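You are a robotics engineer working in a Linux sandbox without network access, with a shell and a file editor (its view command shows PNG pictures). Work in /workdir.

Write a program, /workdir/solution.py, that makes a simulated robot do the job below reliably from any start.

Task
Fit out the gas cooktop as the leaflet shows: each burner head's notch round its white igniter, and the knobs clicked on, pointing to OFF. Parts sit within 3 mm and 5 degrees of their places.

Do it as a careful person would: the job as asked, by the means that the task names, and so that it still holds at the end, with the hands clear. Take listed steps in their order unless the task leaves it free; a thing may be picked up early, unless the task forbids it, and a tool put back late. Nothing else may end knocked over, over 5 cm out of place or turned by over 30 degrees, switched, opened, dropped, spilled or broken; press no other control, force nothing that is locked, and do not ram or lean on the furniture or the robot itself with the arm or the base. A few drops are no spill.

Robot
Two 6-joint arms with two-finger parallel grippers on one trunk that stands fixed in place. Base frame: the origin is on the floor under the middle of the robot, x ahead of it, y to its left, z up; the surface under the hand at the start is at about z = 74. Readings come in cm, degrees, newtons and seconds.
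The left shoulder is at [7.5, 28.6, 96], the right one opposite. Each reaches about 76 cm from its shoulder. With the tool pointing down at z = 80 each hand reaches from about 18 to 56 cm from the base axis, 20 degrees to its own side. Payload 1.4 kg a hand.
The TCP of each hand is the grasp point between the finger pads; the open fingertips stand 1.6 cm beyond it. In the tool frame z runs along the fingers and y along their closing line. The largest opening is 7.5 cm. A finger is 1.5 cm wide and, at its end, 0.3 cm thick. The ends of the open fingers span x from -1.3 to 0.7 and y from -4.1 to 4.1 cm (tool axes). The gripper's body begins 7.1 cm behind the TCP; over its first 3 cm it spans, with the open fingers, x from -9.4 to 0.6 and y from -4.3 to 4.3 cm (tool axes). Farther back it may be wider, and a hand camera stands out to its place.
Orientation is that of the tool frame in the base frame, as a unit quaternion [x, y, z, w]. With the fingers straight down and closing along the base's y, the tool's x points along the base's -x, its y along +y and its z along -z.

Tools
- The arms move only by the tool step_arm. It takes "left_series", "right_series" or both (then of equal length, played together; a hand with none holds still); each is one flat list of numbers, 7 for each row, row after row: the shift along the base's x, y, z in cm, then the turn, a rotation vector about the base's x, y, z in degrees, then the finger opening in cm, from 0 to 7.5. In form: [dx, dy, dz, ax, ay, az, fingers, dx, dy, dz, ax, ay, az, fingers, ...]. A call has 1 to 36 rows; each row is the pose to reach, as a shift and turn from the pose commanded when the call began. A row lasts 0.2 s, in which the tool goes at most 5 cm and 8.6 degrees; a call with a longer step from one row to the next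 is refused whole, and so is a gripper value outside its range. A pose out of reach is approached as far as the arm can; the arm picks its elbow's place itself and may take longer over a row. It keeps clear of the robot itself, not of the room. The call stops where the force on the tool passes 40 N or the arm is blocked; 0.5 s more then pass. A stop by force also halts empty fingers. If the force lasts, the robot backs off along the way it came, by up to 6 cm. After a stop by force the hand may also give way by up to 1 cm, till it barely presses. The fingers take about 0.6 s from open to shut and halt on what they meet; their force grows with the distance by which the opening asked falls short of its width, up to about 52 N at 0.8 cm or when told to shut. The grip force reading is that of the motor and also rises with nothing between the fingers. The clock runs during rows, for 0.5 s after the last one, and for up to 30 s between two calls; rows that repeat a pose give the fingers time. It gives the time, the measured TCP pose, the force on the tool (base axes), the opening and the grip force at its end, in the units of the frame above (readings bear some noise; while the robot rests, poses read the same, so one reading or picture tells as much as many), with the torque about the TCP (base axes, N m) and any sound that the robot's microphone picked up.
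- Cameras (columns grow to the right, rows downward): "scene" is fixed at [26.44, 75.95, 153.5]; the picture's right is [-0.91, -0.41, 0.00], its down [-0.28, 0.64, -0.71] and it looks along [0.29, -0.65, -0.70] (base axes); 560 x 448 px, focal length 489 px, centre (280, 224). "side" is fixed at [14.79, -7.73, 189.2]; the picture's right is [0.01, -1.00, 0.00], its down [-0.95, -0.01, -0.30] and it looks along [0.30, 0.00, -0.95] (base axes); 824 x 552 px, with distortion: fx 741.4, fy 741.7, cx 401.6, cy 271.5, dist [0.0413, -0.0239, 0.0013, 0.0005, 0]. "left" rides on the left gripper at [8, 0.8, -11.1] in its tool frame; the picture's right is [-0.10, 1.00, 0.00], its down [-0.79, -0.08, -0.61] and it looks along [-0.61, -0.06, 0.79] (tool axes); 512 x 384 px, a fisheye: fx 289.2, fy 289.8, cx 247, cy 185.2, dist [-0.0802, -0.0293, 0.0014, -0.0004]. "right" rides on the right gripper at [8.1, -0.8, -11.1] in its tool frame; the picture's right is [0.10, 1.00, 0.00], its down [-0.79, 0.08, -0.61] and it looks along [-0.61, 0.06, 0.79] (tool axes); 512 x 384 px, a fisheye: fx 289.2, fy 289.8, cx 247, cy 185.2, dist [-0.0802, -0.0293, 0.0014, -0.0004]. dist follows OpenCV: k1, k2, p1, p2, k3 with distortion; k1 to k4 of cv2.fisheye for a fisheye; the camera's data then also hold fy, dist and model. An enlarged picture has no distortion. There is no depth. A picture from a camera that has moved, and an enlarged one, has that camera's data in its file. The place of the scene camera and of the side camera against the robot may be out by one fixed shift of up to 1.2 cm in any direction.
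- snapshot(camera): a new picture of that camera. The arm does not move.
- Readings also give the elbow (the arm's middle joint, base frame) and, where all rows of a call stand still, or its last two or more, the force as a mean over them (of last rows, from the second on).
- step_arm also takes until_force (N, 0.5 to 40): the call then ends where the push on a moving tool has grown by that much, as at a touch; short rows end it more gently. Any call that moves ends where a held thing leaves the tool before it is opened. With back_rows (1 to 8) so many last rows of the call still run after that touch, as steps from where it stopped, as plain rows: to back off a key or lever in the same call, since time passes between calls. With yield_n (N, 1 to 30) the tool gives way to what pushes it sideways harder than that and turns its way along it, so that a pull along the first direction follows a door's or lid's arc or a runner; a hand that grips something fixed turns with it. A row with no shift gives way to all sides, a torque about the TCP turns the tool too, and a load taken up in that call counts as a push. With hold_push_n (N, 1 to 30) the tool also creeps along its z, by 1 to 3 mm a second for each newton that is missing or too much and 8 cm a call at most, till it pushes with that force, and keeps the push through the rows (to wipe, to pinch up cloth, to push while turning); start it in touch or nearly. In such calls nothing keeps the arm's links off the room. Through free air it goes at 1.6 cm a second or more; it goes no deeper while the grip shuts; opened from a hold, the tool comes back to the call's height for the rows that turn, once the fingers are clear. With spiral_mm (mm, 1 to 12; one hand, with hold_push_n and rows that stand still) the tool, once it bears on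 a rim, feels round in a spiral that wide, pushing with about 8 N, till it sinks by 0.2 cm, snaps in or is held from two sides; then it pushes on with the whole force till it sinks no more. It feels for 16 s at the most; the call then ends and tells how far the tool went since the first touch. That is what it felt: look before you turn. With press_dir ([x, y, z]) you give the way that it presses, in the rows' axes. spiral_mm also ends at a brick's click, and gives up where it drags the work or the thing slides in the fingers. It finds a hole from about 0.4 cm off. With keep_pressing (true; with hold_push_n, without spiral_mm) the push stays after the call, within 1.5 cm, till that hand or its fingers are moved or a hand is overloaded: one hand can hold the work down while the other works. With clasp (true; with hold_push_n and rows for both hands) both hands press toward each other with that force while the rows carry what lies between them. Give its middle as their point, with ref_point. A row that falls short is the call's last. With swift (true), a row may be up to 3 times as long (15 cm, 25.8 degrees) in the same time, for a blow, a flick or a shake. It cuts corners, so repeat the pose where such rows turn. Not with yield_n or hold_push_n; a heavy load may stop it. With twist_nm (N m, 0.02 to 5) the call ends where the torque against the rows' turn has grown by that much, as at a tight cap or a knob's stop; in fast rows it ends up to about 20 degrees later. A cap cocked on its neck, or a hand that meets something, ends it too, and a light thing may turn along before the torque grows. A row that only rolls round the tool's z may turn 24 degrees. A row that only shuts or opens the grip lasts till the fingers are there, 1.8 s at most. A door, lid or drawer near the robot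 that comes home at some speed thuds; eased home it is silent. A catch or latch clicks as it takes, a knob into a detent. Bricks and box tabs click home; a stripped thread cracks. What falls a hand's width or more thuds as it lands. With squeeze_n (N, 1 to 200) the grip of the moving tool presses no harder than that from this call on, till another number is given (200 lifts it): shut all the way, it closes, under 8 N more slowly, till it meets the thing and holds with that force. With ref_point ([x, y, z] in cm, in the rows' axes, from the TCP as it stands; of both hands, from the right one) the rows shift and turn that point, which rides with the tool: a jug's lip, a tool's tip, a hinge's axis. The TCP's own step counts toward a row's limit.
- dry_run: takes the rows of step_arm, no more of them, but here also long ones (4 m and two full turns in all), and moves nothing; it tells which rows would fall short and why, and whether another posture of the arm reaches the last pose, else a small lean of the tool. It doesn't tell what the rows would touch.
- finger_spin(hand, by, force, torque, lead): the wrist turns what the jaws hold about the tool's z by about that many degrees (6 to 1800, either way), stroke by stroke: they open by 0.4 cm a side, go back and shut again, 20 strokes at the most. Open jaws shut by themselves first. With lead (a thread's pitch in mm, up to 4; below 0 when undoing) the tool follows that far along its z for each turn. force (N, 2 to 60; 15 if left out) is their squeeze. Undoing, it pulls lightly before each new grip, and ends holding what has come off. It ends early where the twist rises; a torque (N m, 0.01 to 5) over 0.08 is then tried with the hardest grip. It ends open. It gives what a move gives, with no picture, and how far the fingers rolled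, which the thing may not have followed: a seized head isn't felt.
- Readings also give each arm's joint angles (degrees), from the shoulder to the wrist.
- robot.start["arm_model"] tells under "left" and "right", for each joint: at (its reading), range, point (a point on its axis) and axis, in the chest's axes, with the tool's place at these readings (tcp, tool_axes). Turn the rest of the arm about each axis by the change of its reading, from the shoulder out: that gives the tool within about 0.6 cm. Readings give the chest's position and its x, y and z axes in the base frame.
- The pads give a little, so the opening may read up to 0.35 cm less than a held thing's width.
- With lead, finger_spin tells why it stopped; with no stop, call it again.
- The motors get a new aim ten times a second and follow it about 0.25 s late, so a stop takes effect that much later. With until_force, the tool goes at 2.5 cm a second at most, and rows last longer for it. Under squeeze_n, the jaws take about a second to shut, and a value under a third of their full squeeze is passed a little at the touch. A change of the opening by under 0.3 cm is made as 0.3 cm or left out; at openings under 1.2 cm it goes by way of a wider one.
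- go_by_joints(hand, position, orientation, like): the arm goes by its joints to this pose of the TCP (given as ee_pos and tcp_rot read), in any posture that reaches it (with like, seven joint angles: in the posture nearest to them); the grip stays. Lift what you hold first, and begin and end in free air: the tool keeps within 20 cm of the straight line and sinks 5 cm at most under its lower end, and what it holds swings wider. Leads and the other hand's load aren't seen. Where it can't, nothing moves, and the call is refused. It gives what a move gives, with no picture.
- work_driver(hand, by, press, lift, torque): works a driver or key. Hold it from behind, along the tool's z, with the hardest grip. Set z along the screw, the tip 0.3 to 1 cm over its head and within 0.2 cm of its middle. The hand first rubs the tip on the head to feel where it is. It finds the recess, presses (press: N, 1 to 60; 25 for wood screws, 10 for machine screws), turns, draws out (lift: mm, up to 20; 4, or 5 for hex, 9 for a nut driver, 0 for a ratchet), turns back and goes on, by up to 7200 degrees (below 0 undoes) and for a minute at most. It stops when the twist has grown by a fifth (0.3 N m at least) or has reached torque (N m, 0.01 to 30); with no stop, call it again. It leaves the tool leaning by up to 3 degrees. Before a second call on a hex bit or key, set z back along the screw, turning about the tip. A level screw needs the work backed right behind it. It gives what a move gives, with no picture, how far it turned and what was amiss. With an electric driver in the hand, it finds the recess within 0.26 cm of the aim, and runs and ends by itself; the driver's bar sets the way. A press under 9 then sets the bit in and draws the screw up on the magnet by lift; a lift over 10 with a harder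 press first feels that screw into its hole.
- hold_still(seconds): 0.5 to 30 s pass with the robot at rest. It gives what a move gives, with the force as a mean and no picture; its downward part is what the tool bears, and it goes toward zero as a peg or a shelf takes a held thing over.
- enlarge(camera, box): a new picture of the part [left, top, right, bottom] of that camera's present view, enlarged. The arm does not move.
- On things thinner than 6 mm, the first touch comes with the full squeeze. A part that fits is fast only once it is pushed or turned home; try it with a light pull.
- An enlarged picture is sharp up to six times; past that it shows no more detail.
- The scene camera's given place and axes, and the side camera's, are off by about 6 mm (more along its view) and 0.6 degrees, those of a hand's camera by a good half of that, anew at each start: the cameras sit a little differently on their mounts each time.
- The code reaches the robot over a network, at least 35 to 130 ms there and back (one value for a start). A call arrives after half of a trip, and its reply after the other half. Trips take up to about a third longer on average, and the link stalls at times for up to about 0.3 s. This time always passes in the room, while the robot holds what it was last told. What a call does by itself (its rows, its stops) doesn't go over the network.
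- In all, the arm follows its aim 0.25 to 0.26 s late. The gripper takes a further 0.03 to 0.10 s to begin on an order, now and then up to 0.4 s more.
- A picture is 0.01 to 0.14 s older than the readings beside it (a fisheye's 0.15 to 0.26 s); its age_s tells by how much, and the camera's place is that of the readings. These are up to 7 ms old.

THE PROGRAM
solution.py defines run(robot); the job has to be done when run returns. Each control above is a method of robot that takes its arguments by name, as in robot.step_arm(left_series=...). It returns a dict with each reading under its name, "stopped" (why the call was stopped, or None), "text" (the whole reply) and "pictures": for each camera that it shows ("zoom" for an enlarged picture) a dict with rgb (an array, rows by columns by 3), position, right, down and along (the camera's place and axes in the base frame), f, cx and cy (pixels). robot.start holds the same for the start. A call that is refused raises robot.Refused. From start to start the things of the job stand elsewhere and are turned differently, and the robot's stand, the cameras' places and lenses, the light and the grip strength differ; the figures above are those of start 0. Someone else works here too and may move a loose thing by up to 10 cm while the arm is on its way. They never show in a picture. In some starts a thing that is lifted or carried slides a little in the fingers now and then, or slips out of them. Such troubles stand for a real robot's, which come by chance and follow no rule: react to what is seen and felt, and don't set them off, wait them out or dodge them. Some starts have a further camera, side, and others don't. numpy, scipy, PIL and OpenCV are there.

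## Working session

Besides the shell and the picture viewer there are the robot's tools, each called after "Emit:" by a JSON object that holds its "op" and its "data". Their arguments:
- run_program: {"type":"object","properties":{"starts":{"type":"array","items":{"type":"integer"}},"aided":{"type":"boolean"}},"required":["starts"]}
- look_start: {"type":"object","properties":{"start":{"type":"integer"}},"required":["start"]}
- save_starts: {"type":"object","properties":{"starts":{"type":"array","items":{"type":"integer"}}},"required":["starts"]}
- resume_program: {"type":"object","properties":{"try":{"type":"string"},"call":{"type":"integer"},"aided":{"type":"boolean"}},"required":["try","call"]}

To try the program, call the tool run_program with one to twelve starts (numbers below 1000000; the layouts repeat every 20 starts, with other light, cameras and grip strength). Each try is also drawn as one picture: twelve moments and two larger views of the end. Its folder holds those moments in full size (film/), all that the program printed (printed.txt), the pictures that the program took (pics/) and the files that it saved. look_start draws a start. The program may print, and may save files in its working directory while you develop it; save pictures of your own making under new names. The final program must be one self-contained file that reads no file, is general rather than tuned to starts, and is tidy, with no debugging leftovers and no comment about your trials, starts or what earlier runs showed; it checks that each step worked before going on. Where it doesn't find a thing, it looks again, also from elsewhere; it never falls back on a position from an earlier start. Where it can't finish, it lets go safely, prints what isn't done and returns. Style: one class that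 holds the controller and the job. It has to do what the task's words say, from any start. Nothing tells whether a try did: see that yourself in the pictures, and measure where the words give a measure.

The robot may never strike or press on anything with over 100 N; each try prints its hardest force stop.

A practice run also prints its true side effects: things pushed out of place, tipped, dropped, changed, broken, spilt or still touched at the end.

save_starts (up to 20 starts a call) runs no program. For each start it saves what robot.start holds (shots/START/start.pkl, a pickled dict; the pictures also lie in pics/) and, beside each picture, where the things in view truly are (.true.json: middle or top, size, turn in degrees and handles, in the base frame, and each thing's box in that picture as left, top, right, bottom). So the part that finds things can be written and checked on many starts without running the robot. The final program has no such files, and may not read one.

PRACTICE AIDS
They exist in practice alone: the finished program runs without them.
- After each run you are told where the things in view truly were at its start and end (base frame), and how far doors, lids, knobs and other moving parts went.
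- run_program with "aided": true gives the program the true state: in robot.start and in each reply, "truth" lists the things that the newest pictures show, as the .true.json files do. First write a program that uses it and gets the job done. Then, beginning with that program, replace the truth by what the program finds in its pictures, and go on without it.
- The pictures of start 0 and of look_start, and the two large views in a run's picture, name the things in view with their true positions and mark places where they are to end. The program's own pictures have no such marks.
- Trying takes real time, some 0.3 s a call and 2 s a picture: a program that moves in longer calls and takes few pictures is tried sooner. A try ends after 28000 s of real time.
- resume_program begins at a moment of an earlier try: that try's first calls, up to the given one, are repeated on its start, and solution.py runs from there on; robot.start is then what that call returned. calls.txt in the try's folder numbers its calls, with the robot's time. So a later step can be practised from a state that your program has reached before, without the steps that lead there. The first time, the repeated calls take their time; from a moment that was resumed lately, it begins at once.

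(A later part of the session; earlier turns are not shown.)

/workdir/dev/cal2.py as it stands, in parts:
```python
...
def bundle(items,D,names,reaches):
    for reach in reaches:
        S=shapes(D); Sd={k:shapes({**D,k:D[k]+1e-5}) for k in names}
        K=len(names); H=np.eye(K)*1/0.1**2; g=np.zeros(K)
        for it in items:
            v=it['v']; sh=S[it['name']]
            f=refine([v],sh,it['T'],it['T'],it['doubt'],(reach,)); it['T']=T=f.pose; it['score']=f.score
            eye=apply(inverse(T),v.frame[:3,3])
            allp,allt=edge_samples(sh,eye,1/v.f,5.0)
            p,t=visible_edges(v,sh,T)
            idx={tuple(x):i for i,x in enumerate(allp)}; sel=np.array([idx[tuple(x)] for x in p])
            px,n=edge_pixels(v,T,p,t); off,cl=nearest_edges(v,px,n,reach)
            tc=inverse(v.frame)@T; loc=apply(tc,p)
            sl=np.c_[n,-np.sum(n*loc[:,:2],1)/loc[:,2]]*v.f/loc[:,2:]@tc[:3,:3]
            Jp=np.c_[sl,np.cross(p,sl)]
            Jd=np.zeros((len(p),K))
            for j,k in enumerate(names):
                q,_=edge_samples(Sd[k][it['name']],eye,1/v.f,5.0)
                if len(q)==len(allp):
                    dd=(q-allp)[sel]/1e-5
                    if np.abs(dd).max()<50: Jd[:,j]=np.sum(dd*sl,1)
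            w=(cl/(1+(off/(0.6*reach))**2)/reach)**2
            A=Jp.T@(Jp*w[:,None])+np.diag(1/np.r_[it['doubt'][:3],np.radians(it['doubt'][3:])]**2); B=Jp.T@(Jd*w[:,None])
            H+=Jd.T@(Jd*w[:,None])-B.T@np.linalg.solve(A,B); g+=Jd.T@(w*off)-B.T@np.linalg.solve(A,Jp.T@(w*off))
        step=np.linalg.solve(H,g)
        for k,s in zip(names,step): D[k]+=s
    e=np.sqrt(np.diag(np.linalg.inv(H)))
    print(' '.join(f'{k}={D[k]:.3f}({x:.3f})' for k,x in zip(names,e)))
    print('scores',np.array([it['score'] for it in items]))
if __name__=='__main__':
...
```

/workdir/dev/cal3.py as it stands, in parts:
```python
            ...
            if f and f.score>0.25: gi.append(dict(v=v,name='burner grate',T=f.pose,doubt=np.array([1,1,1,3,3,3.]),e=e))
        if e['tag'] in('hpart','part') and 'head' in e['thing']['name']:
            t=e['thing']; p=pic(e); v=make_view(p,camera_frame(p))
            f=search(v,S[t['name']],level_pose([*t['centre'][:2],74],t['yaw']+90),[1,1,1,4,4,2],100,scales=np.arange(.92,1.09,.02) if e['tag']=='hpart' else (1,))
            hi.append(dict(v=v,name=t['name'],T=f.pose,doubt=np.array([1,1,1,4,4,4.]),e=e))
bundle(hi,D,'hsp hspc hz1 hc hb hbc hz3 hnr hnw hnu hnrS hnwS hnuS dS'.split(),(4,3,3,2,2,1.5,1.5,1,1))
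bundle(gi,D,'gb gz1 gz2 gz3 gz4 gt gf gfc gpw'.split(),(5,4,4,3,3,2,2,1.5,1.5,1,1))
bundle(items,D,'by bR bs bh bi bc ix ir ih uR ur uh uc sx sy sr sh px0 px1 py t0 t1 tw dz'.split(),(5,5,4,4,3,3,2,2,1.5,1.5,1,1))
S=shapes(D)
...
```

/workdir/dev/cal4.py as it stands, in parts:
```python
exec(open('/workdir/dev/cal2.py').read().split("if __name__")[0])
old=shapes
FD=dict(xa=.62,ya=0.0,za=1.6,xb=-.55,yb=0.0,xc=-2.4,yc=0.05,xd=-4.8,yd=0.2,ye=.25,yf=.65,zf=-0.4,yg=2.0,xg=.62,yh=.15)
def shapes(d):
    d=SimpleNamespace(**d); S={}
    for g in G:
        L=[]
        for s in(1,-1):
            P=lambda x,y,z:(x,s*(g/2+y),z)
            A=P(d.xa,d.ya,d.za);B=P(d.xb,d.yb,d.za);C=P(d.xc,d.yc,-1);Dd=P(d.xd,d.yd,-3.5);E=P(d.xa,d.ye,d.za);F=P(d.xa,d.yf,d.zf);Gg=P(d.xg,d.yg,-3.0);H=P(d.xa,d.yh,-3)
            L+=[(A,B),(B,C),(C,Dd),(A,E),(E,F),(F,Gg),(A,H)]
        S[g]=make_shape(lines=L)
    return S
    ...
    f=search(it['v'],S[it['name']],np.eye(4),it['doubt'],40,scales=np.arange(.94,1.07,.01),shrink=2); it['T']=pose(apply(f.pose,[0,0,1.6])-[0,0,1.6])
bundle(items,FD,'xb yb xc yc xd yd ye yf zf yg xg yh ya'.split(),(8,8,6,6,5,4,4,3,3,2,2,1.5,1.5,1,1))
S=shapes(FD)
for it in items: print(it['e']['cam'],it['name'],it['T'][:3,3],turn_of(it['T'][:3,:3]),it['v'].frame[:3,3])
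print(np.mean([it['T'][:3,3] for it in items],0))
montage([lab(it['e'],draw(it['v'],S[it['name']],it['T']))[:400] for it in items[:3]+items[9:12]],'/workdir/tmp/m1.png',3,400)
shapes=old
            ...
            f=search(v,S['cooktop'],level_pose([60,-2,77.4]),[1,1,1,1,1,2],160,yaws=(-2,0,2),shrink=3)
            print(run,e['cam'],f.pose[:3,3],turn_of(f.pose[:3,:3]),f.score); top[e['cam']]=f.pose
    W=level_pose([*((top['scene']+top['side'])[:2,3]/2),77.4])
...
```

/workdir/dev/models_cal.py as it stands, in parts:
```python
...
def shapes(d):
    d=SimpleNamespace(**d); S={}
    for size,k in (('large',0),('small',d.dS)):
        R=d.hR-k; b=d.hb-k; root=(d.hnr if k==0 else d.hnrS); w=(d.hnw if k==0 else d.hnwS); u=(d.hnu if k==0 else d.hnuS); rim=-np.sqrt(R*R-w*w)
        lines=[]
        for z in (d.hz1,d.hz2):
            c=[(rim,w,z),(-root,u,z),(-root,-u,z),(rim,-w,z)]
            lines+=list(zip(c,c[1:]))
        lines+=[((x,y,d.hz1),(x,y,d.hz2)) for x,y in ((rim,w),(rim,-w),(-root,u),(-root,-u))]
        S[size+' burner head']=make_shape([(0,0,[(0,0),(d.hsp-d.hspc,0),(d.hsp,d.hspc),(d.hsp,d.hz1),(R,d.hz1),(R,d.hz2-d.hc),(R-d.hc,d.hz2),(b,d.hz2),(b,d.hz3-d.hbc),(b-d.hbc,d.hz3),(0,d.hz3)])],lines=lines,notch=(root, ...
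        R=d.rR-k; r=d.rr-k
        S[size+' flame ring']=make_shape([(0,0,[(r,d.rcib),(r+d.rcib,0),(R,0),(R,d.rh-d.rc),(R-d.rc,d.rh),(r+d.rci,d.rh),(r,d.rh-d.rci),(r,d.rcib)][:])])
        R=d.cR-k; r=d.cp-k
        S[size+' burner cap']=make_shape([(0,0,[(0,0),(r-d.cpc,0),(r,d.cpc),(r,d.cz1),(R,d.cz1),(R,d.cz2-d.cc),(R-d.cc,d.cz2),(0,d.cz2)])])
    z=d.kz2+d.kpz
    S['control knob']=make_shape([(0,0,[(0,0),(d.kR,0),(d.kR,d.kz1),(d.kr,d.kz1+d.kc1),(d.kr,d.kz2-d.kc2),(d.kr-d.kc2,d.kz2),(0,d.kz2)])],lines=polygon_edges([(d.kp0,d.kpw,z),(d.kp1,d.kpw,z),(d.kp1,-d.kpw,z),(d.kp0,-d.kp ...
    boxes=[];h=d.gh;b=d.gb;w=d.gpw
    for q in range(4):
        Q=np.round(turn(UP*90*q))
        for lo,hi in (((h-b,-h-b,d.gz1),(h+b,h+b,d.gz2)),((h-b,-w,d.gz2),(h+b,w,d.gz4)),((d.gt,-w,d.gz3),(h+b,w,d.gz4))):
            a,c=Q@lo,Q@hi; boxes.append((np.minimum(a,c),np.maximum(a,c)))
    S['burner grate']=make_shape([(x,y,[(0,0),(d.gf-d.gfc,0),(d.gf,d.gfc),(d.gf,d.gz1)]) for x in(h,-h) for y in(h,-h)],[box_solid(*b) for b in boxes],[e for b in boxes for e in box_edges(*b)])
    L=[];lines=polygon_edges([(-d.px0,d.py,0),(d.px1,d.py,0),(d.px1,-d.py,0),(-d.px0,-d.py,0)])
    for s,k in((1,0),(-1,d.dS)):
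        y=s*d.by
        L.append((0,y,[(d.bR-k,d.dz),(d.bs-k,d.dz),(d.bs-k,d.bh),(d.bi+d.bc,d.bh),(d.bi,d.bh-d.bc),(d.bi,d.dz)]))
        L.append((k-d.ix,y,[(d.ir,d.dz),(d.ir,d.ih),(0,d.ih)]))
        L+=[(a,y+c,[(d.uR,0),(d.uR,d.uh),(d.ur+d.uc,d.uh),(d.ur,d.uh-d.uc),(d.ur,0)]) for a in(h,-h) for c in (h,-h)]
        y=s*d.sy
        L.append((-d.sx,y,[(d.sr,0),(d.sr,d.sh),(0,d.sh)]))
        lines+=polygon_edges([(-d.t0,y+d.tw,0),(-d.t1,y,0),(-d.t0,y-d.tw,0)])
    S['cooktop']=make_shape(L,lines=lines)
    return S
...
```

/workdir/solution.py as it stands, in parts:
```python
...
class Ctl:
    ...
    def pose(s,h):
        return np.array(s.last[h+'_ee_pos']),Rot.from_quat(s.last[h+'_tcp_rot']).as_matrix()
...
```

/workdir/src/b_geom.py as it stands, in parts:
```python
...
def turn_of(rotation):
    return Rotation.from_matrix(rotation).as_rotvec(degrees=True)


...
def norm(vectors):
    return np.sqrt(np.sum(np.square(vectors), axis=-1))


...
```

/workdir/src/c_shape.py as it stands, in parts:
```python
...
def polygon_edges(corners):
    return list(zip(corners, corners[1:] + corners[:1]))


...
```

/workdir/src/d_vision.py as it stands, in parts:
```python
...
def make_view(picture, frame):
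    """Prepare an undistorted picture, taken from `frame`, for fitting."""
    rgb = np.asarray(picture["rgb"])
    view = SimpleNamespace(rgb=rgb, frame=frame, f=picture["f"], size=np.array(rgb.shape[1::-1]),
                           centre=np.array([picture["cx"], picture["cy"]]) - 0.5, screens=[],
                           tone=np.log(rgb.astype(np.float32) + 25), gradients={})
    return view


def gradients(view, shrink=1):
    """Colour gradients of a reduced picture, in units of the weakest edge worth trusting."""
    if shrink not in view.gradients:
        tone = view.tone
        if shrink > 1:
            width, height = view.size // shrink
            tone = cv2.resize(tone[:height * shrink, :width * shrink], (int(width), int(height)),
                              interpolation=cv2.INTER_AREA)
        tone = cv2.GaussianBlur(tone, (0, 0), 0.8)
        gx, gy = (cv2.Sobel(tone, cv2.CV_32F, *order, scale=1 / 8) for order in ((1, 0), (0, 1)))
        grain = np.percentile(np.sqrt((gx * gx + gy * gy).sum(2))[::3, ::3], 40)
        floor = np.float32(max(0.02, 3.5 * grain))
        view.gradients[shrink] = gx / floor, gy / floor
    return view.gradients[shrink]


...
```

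View /workdir/tmp/m1.png

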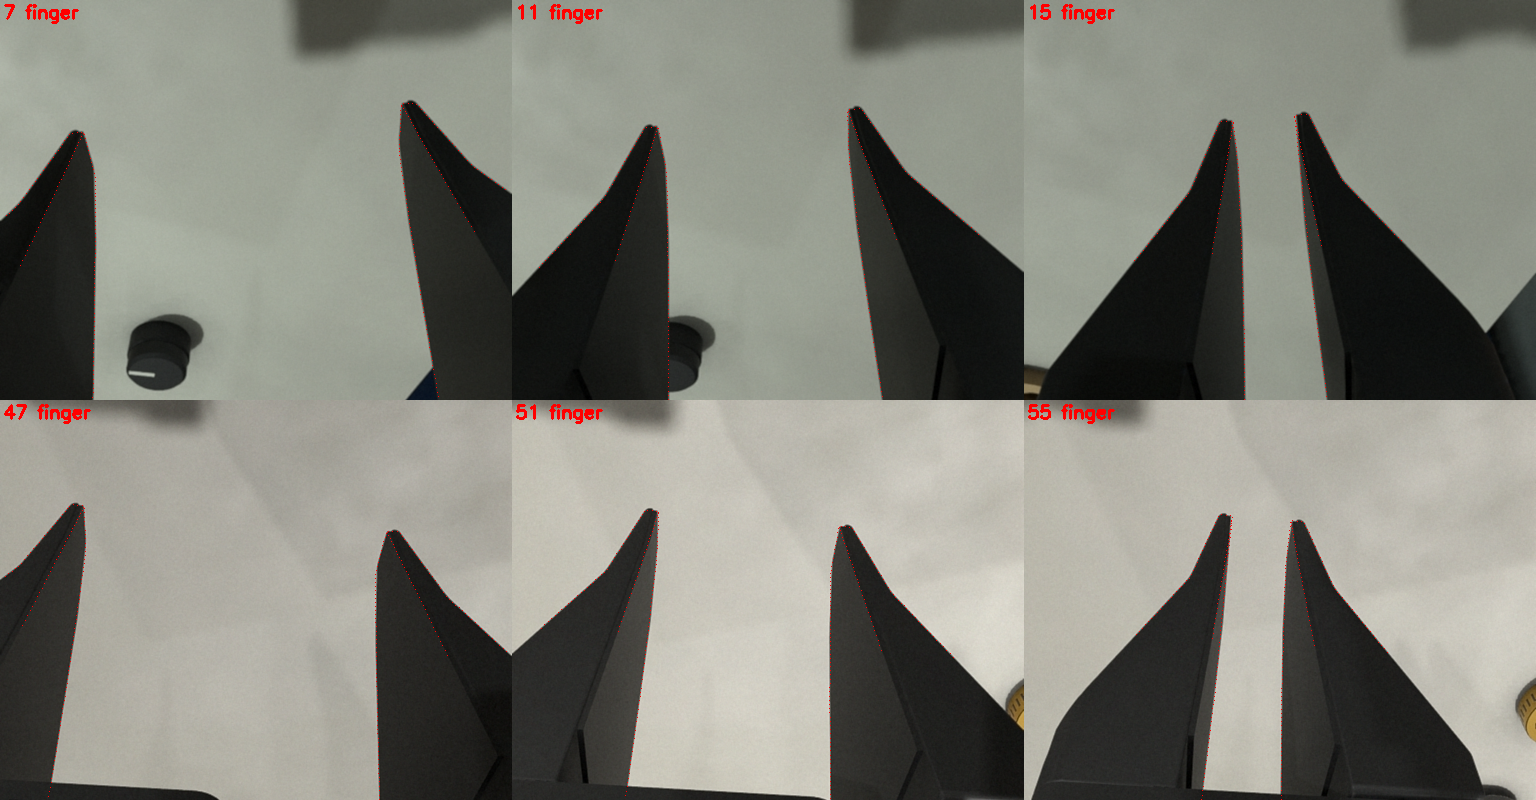

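```bash
cd /workdir; df -h . | tail -1
python3 - <<'EOF'
s=open('src/d_vision.py').read()
s=s.replace("tone=np.log(rgb.astype(np.float32) + 25), gradients={})","gradients={})")
s=s.replace("        tone = view.tone\n","        tone = view.rgb.astype(np.float32)\n")
s=s.replace("""        tone = cv2.GaussianBlur(tone, (0, 0), 0.8)
        gx, gy = (cv2.Sobel(tone, cv2.CV_32F, *order, scale=1 / 8) for order in ((1, 0), (0, 1)))
""","""        level = cv2.GaussianBlur(tone.mean(2), (0, 0), 6)[..., None] + 20
        tone = cv2.GaussianBlur(tone, (0, 0), 0.8)
        gx, gy = (cv2.Sobel(tone, cv2.CV_32F, *order, scale=1 / 8) / level
                  for order in ((1, 0), (0, 1)))
""")
open('src/d_vision.py','w').write(s)
s=open('dev/models_cal.py').read()
s=s.replace("(d.hsp,d.hz1),(R,d.hz1),","(d.hsp,d.hz1),(R-d.hcb,d.hz1),(R,d.hz1+d.hcb),")
s=s.replace("(r+d.rcib,0),(R,0),","(r+d.rcib,0),(R-d.rcb,0),(R,d.rcb),")
s=s.replace("(r,d.cz1),(R,d.cz1),","(r,d.cz1),(R-d.ccb,d.cz1),(R,d.cz1+d.ccb),")
s=s.replace("[(0,0),(d.kR,0),","[(0,0),(d.kR-d.kcb,0),(d.kR,d.kcb),")
s=s.replace("(d.kr,d.kz1+d.kc1),","(d.kR-d.kc1,d.kz1+d.kc1),(d.kr,d.kz1+d.kc1+d.kc3),")
s=s.replace("(d.bs-k,d.bh),","(d.bs-k,d.bh-d.bc2),(d.bs-k-d.bc2,d.bh),")
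s=s.replace("(d.ir,d.ih),(0,d.ih)","(d.ir,d.ih),(d.ir-d.ic,d.ih+d.ic),(0,d.ih+d.ic)")
s=s.replace("(d.uR,d.uh),","(d.uR,d.uh-d.uc2),(d.uR-d.uc2,d.uh),")
s=s.replace("L=[];lines=polygon_edges([(-d.px0,d.py,0),(d.px1,d.py,0),(d.px1,-d.py,0),(-d.px0,-d.py,0)])","L=[];lines=polygon_edges([(-d.px0,d.py,0),(d.px1,d.py,0),(d.px1,-d.py,0),(-d.px0,-d.py,0)]) if d.plate else []")
s=s.replace("        lines+=polygon_edges([(-d.t0","        lines.append(((d.sf-d.sx,y-0.26,d.sh),(d.sf-d.sx,y+0.26,d.sh)))\n        lines+=polygon_edges([(-d.t0")
s=s.replace("def shapes(d):","D0.update(hcb=.05,rcb=.05,ccb=.05,cz1=.6,kcb=.05,kc3=.05,bc2=.05,ic=.1,uc2=.05,plate=1,hb=2.0,hspc=.15,hnr=2.2,hnrS=1.6,hnw=.45,hnwS=.45,hnu=.45,hnuS=.45,bs=2.0,bh=1.1,bi=.97,ix=2.6,ih=1.9,uR=.95,ur=.55,uh=.4,uc=.2,sx=12.4,sr=.36,sh=1.4,sf=.2,px0=15.05,px1=9.05,py=19.95,t0=10.22,t1=9.45,tw=.42,gb=.38,gz1=1.0,gz2=1.8,gz3=4.9,gz4=5.8,gt=1.83,gf=.39,gpw=.33)\ndef shapes(d):")
open('dev/models_cal.py','w').write(s)
s=open('dev/cal3.py').read()
s=s.replace("and 'head' in e['thing']['name']:","and 'grate' not in e['thing']['name'] and e['n'] not in (132,134):")
s=s.replace("            hi.append(","            if f.score>.4: hi.append(")
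s=s.replace("'hsp hspc hz1 hc hb hbc hz3 hnr hnw hnu hnrS hnwS hnuS dS'","'hsp hspc hz1 hcb hc hb hbc hz3 hnr hnw hnrS hnwS rr rh rc rci rcib rcb cp cpc cz1 ccb cc kz1 kc1 kc3 kcb kr kz2 kc2 kp0 kp1 kpw'").replace("(4,3,3,2,2,1.5,1.5,1,1))","(3,2,2,1.5,1.5,1,1,1,1))")
s=s.replace("bundle(items,D,'by bR bs bh bi bc ix ir ih uR ur uh uc sx sy sr sh px0 px1 py t0 t1 tw dz'.split(),(5,5,4,4,3,3,2,2,1.5,1.5,1,1))","D['plate']=0; items=[i for i in items if i['v'].f/norm(i['v'].frame[:3,3]-[58,0,77])>18]\nbundle(items,D,'by bR bs bh bc2 bi bc ix ir ih ic uR ur uh uc uc2 sx sy sr sh sf t0 t1 tw dz'.split(),(3,2,2,1.5,1.5,1,1,1))")
s=s.replace("'gb gz1 gz2 gz3 gz4 gt gf gfc gpw'","'gb gz2 gz3 gz4 gt gf gpw'")
s=s.replace("print(run,e['cam'],f.pose[:3,3],turn_of(f.pose[:3,:3]),f.score); ","")
open('dev/cal3.py','w').write(s)
s=open('dev/cal2.py').read()
s=s.replace("print('scores',np.array([it['score'] for it in items]))","print('scores',np.percentile([it['score'] for it in items],[0,10,50,90]))")
open('dev/cal2.py','w').write(s)
s=open('dev/cal4.py').read()
s=s.split("for it in items: print")[0]+"print(np.mean([it['T'][:3,3] for it in items],0))\n"
s=s.replace("xb=-.55,yb=0.0,xc=-2.4,yc=0.05,xd=-4.8,yd=0.2,ye=.25,yf=.65,zf=-0.4,yg=2.0","xb=-.75,yb=0.0,xc=-2.87,yc=0.07,xd=-5.2,yd=0.25,ye=.28,yf=.76,zf=-1.05,yg=1.59").replace("(8,8,6,6,5,4,4,3,3,2,2,1.5,1.5,1,1)","(4,3,3,2,2,1.5,1.5,1,1,1,1)")
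open('dev/cal4.py','w').write(s)
EOF
(python3 dev/cal4.py > tmp/c4.txt &) ; python3 dev/cal3.py; cat tmp/c4.txt
```

```text
/dev/vda        252G  2.0G   80G   3% /
hsp=0.906(0.004) hspc=0.140(0.004) hz1=1.002(0.004) hcb=0.039(0.004) hc=0.053(0.001) hb=1.999(0.001) hbc=0.152(0.001) hz3=2.498(0.001) hnr=2.208(0.008) hnw=0.441(0.009) hnrS=1.606(0.005) hnwS=0.448(0.007) rr=2.065(0.001) rh=1.303(0.003) rc=0.052(0.001) rci=0.100(0.001) rcib=0.095(0.004) rcb=0.002(0.002) cp=2.012(0.005) cpc=0.146(0.003) cz1=0.594(0.003) ccb=0.048(0.004) cc=0.200(0.001) kz1=1.251(0.002) kc1=0.139(0.002) kc3=0.010(0.002) kcb=0.001(0.002) kr=1.701(0.001) kz2=2.406(0.002) kc2=0.202(0.001) kp0=0.092(0.006) kp1=1.518(0.006) kpw=0.145(0.002)
scores [0.53 0.74 0.84 0.91]
gb=0.367(0.001) gz2=1.807(0.003) gz3=4.810(0.005) gz4=5.686(0.004) gt=1.838(0.005) gf=0.392(0.004) gpw=0.314(0.001)
scores [0.44 0.62 0.8  0.85]
by=10.000(0.001) bR=3.999(0.001) bs=1.990(0.001) bh=1.087(0.002) bc2=0.036(0.001) bi=0.969(0.001) bc=0.203(0.001) ix=2.600(0.002) ir=0.247(0.001) ih=1.891(0.003) ic=0.108(0.003) uR=0.948(0.001) ur=0.550(0.001) uh=0.361(0.002) uc=0.186(0.001) uc2=0.013(0.001) sx=12.346(0.004) sy=4.499(0.003) sr=0.360(0.003) sh=1.378(0.005) sf=0.237(0.006) t0=10.220(0.004) t1=9.470(0.012) tw=0.428(0.007) dz=0.017(0.002)
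scores [0.64 0.74 0.84 0.87]
xb=-0.787(0.025) yb=0.010(0.005) xc=-2.881(0.021) yc=0.075(0.005) xd=-5.235(0.031) yd=0.250(0.006) ye=0.290(0.007) yf=0.760(0.008) zf=-1.061(0.017) yg=1.582(0.019) xg=0.607(0.019) yh=0.200(0.005) ya=-0.040(0.005)
scores [0.76 0.79 0.85 0.87]
[ 0.2   0.04 -0.31]
```

```bash
cd /workdir && ls -la . src dev runs && cat src/a_head.py src/b_geom.py src/c_shape.py
```

```text
.:
total 52
drwxr-xr-x  9 agent agent 4096 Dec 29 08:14 .
drwxr-xr-x 22 root  root  4096 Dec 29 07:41 ..
drwxr-xr-x  2 agent agent 4096 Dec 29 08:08 dev
-rw-r--r--  1 agent agent  765 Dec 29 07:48 montage.py
drwxr-xr-x  2 agent agent 4096 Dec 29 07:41 pics
drwxr-xr-x 11 agent agent 4096 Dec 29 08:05 runs
drwxr-xr-x 22 agent agent 4096 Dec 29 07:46 shots
-rw-r--r--  1 agent agent 5945 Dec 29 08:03 solution.py
drwxr-xr-x  2 agent agent 4096 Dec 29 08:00 src
drwxr-xr-x  3 agent agent 4096 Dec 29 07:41 start0
drwxr-xr-x  2 agent agent 4096 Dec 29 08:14 tmp

dev:
total 64
drwxr-xr-x 2 agent agent 4096 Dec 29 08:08 .
drwxr-xr-x 9 agent agent 4096 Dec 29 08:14 ..
-rw-r--r-- 1 agent agent 2077 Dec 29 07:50 base0.py
-rw-r--r-- 1 agent agent 4613 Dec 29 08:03 base1.py
-rw-r--r-- 1 agent agent  891 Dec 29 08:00 cal1.py
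-rw-r--r-- 1 agent agent 2973 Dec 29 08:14 cal2.py
-rw-r--r-- 1 agent agent 2541 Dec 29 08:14 cal3.py
-rw-r--r-- 1 agent agent 1457 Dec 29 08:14 cal4.py
-rw-r--r-- 1 agent agent  926 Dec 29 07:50 e1.py
-rw-r--r-- 1 agent agent 1831 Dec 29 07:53 e2.py
-rw-r--r-- 1 agent agent 1332 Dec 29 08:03 e3.py
-rw-r--r-- 1 agent agent 1225 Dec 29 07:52 kin.py
-rw-r--r-- 1 agent agent  391 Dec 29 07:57 lg.py
-rw-r--r-- 1 agent agent 4607 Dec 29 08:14 models_cal.py

runs:
total 44
drwxr-xr-x 11 agent agent 4096 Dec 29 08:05 .
drwxr-xr-x  9 agent agent 4096 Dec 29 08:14 ..
drwxr-xr-x  4 agent agent 4096 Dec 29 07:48 002_start0
drwxr-xr-x  4 agent agent 4096 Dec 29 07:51 003_start0
drwxr-xr-x  4 agent agent 4096 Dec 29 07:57 004_start0
drwxr-xr-x  4 agent agent 4096 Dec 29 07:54 004_start11
drwxr-xr-x  4 agent agent 4096 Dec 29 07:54 004_start7
drwxr-xr-x  4 agent agent 4096 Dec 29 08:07 005_start0
drwxr-xr-x  4 agent agent 4096 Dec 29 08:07 005_start21
drwxr-xr-x  4 agent agent 4096 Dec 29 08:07 005_start42
drwxr-xr-x  4 agent agent 4096 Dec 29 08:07 005_start63

src:
total 36
drwxr-xr-x 2 agent agent 4096 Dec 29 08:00 .
drwxr-xr-x 9 agent agent 4096 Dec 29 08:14 ..
-rw-r--r-- 1 agent agent  596 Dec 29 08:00 a_head.py
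-rw-r--r-- 1 agent agent 1587 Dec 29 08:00 b_geom.py
-rw-r--r-- 1 agent agent 5705 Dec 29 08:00 c_shape.py
-rw-r--r-- 1 agent agent 8943 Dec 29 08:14 d_vision.py
"""Fit out a gas cooktop: burner heads, flame rings, caps, grates and knobs, in the leaflet's order.

Parts and cooktop are located by fitting their edges in camera pictures. The hand camera measures
the hand against the work before every grasp and the held part against its seat before every
placement, so that neither the arms' nor the cameras' calibration has to be trusted.
Lengths are in cm, poses are 4 x 4 matrices, and angles are in degrees unless stated.
"""
import itertools
from types import SimpleNamespace

import cv2
import numpy as np
from scipy.spatial.transform import Rotation


# ---------------------------------------------------------------------------------------------
# Rigid motions
# ---------------------------------------------------------------------------------------------

UP = np.array([0.0, 0.0, 1.0])


def pose(position=(0, 0, 0), rotation=None):
    result = np.eye(4)
    result[:3, 3] = position
    if rotation is not None:
        result[:3, :3] = rotation
    return result


def turn(vector):
    """Rotation matrix of a rotation vector in degrees."""
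    return cv2.Rodrigues(np.radians(np.asarray(vector, float)))[0]


def turn_of(rotation):
    return Rotation.from_matrix(rotation).as_rotvec(degrees=True)


def level_pose(position, yaw=0.0):
    return pose(position, turn(UP * yaw))


def inverse(frame):
    return pose(-frame[:3, :3].T @ frame[:3, 3], frame[:3, :3].T)


def apply(frame, points):
    return np.asarray(points, float) @ frame[:3, :3].T + frame[:3, 3]


def shifted(frame, shift):
    return pose(frame[:3, 3] + shift, frame[:3, :3])


def norm(vectors):
    return np.sqrt(np.sum(np.square(vectors), axis=-1))


def wrap(angle, period=360.0):
    return (angle + period / 2) % period - period / 2


def yaw_of(frame):
    return np.degrees(np.arctan2(frame[1, 0] - frame[0, 1], frame[0, 0] + frame[1, 1]))


def lean_of(frame):
    return np.degrees(np.arccos(np.clip(frame[2, 2], -1, 1)))


def swing(start, end):
    """The shortest rotation that takes one unit vector to another."""
    axis = np.cross(start, end)
    return turn(axis / max(norm(axis), 1e-9) * np.degrees(np.arctan2(norm(axis), start @ end)))


# ---------------------------------------------------------------------------------------------
# Shapes and the edges that they show
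# ---------------------------------------------------------------------------------------------

def make_shape(lathes=(), solids=(), lines=(), notch=None):
    """Build a shape.

    lathes: (x, y, profile) with a profile of (radius, z) corners, turned about a vertical axis.
    solids: convex bodies as (normals, offsets); they only hide edges.
    lines: straight edges as pairs of points.
    notch: (root radius, half width) of a slot cut into the lathes on their -x side.
    """
    circles, cones = [], []
    for x, y, profile in lathes:
        circles += [(x, y, r, z) for r, z in profile if r > 0]
        cones += [(x, y, *a, *b) for a, b in zip(profile, profile[1:])]
    shape = SimpleNamespace(circles=np.array(circles, float).reshape(-1, 4),
                            cones=np.array(cones, float).reshape(-1, 6), solids=list(solids),
                            lines=np.array(lines, float).reshape(-1, 2, 3), notch=notch)
    x, y, r, z = shape.circles.T
    corners = np.vstack([np.c_[x - r, y - r, z], np.c_[x + r, y + r, z], *shape.lines])
    if len(corners):
        shape.middle = (corners.min(0) + corners.max(0)) / 2
        shape.size = corners.max(0) - corners.min(0)
    return shape


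def box_solid(low, high):
    return np.vstack([np.eye(3), -np.eye(3)]), np.r_[high, -np.asarray(low, float)]


def box_edges(low, high):
    corners = np.array(list(itertools.product(*zip(low, high))))
    return [(a, b) for a, b in itertools.combinations(corners, 2) if np.sum(a != b) == 1]


def polygon_edges(corners):
    return list(zip(corners, corners[1:] + corners[:1]))


def in_notch(shape, x, y):
    root, half_width = shape.notch
    return (x < 0.01 - root) & (np.abs(y) < half_width + 0.01)


def hidden(shape, points, eye, slack=0.03):
    """Tell for each point whether the shape lies between it and the eye (in the shape's frame)."""
    rays = eye - points
    length = norm(rays)[:, None]
    rays = rays / length
    result = np.zeros(len(points), bool)
    with np.errstate(divide="ignore", invalid="ignore"):
        if len(shape.cones):
            cx, cy, r0, z0, r1, z1 = shape.cones.T
            px, py, pz = points[:, :1] - cx, points[:, 1:2] - cy, points[:, 2:] - z0
            dx, dy, dz = rays[:, :1], rays[:, 1:2], rays[:, 2:]
            flat = z0 == z1
            slope = np.where(flat, 0, (r1 - r0) / (z1 - z0))
            radius, growth = r0 + slope * pz, slope * dz
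            a = dx * dx + dy * dy - growth * growth
            b = px * dx + py * dy - radius * growth
            root = np.sqrt(b * b - a * (px * px + py * py - radius * radius))
            for sign in (-1, 1):
                way = np.where(flat, -pz / dz, (sign * root - b) / a)
                x, y = px + way * dx, py + way * dy
                share = np.where(flat, (np.hypot(x, y) - r0) / (r1 - r0),
                                 (pz + way * dz) / (z1 - z0))
                hit = (way > slack) & (way < length) & (share >= 0) & (share <= 1)
                if shape.notch:
                    hit &= ~in_notch(shape, x, y)
                result |= hit.any(1)
        for normals, offsets in shape.solids:
            rate = rays @ normals.T + 1e-12
            way = (offsets - points @ normals.T) / rate
            enter = np.where(rate < 0, way, 0).max(1)
            leave = np.where(rate > 0, way, length).min(1)
            result |= leave > np.maximum(enter, 0) + slack
    return result


def cone_outlines(cones, eye):
    """The straight lines along which the eye sees the cones' sides turn away."""
    cx, cy, r0, z0, r1, z1 = cones[np.abs(cones[:, 3] - cones[:, 5]) > 0.1].T
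    cosine = (r0 + (r1 - r0) / (z1 - z0) * (eye[2] - z0)) / np.hypot(eye[0] - cx, eye[1] - cy)
    lines = []
    for sign in (-1, 1):
        angle = np.arctan2(eye[1] - cy, eye[0] - cx) + sign * np.arccos(np.clip(cosine, -1, 1))
        ends = [np.c_[cx + r * np.cos(angle), cy + r * np.sin(angle), z]
                for r, z in ((r0, z0), (r1, z1))]
        lines.append(np.stack(ends, 1)[np.abs(cosine) < 1])
    return np.concatenate(lines)


def spread(lengths, spacing, least):
    """Evenly spaced samples on several curves: each one's curve and its share of that curve."""
    counts = np.maximum(least, np.round(lengths / spacing)).astype(int)
    index = np.repeat(np.arange(len(counts)), counts)
    return index, (np.arange(len(index)) - (np.cumsum(counts) - counts)[index] + 0.5) / counts[index]


def edge_samples(shape, eye, pixel, spacing):
    """Points and tangents on all edges, about `spacing` pixels apart; a pixel spans `pixel` rad."""
    x, y, r, z = shape.circles.T
    index, share = spread(2 * np.pi * r / norm(np.c_[x, y, z] - eye), spacing * pixel, 10)
    cos, sin = np.cos(2 * np.pi * share), np.sin(2 * np.pi * share)
    points = np.c_[x[index] + r[index] * cos, y[index] + r[index] * sin, z[index]]
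    tangents = np.c_[-sin, cos, 0 * cos]
    lines = np.concatenate([cone_outlines(shape.cones, eye), shape.lines])
    along = lines[:, 1] - lines[:, 0]
    sight = lines.mean(1) - eye
    index, share = spread(norm(np.cross(along, sight)) / norm(sight) ** 2, spacing * pixel, 0)
    turned = len(points) + np.searchsorted(index, len(lines) - len(shape.lines))
    points = np.vstack([points, lines[index, 0] + along[index] * share[:, None]])
    tangents = np.vstack([tangents, along[index] / norm(along[index])[:, None]])
    keep = np.ones(len(points), bool)
    if shape.notch:
        keep[:turned] = ~in_notch(shape, points[:turned, 0], points[:turned, 1])
    return points[keep], tangents[keep]
```

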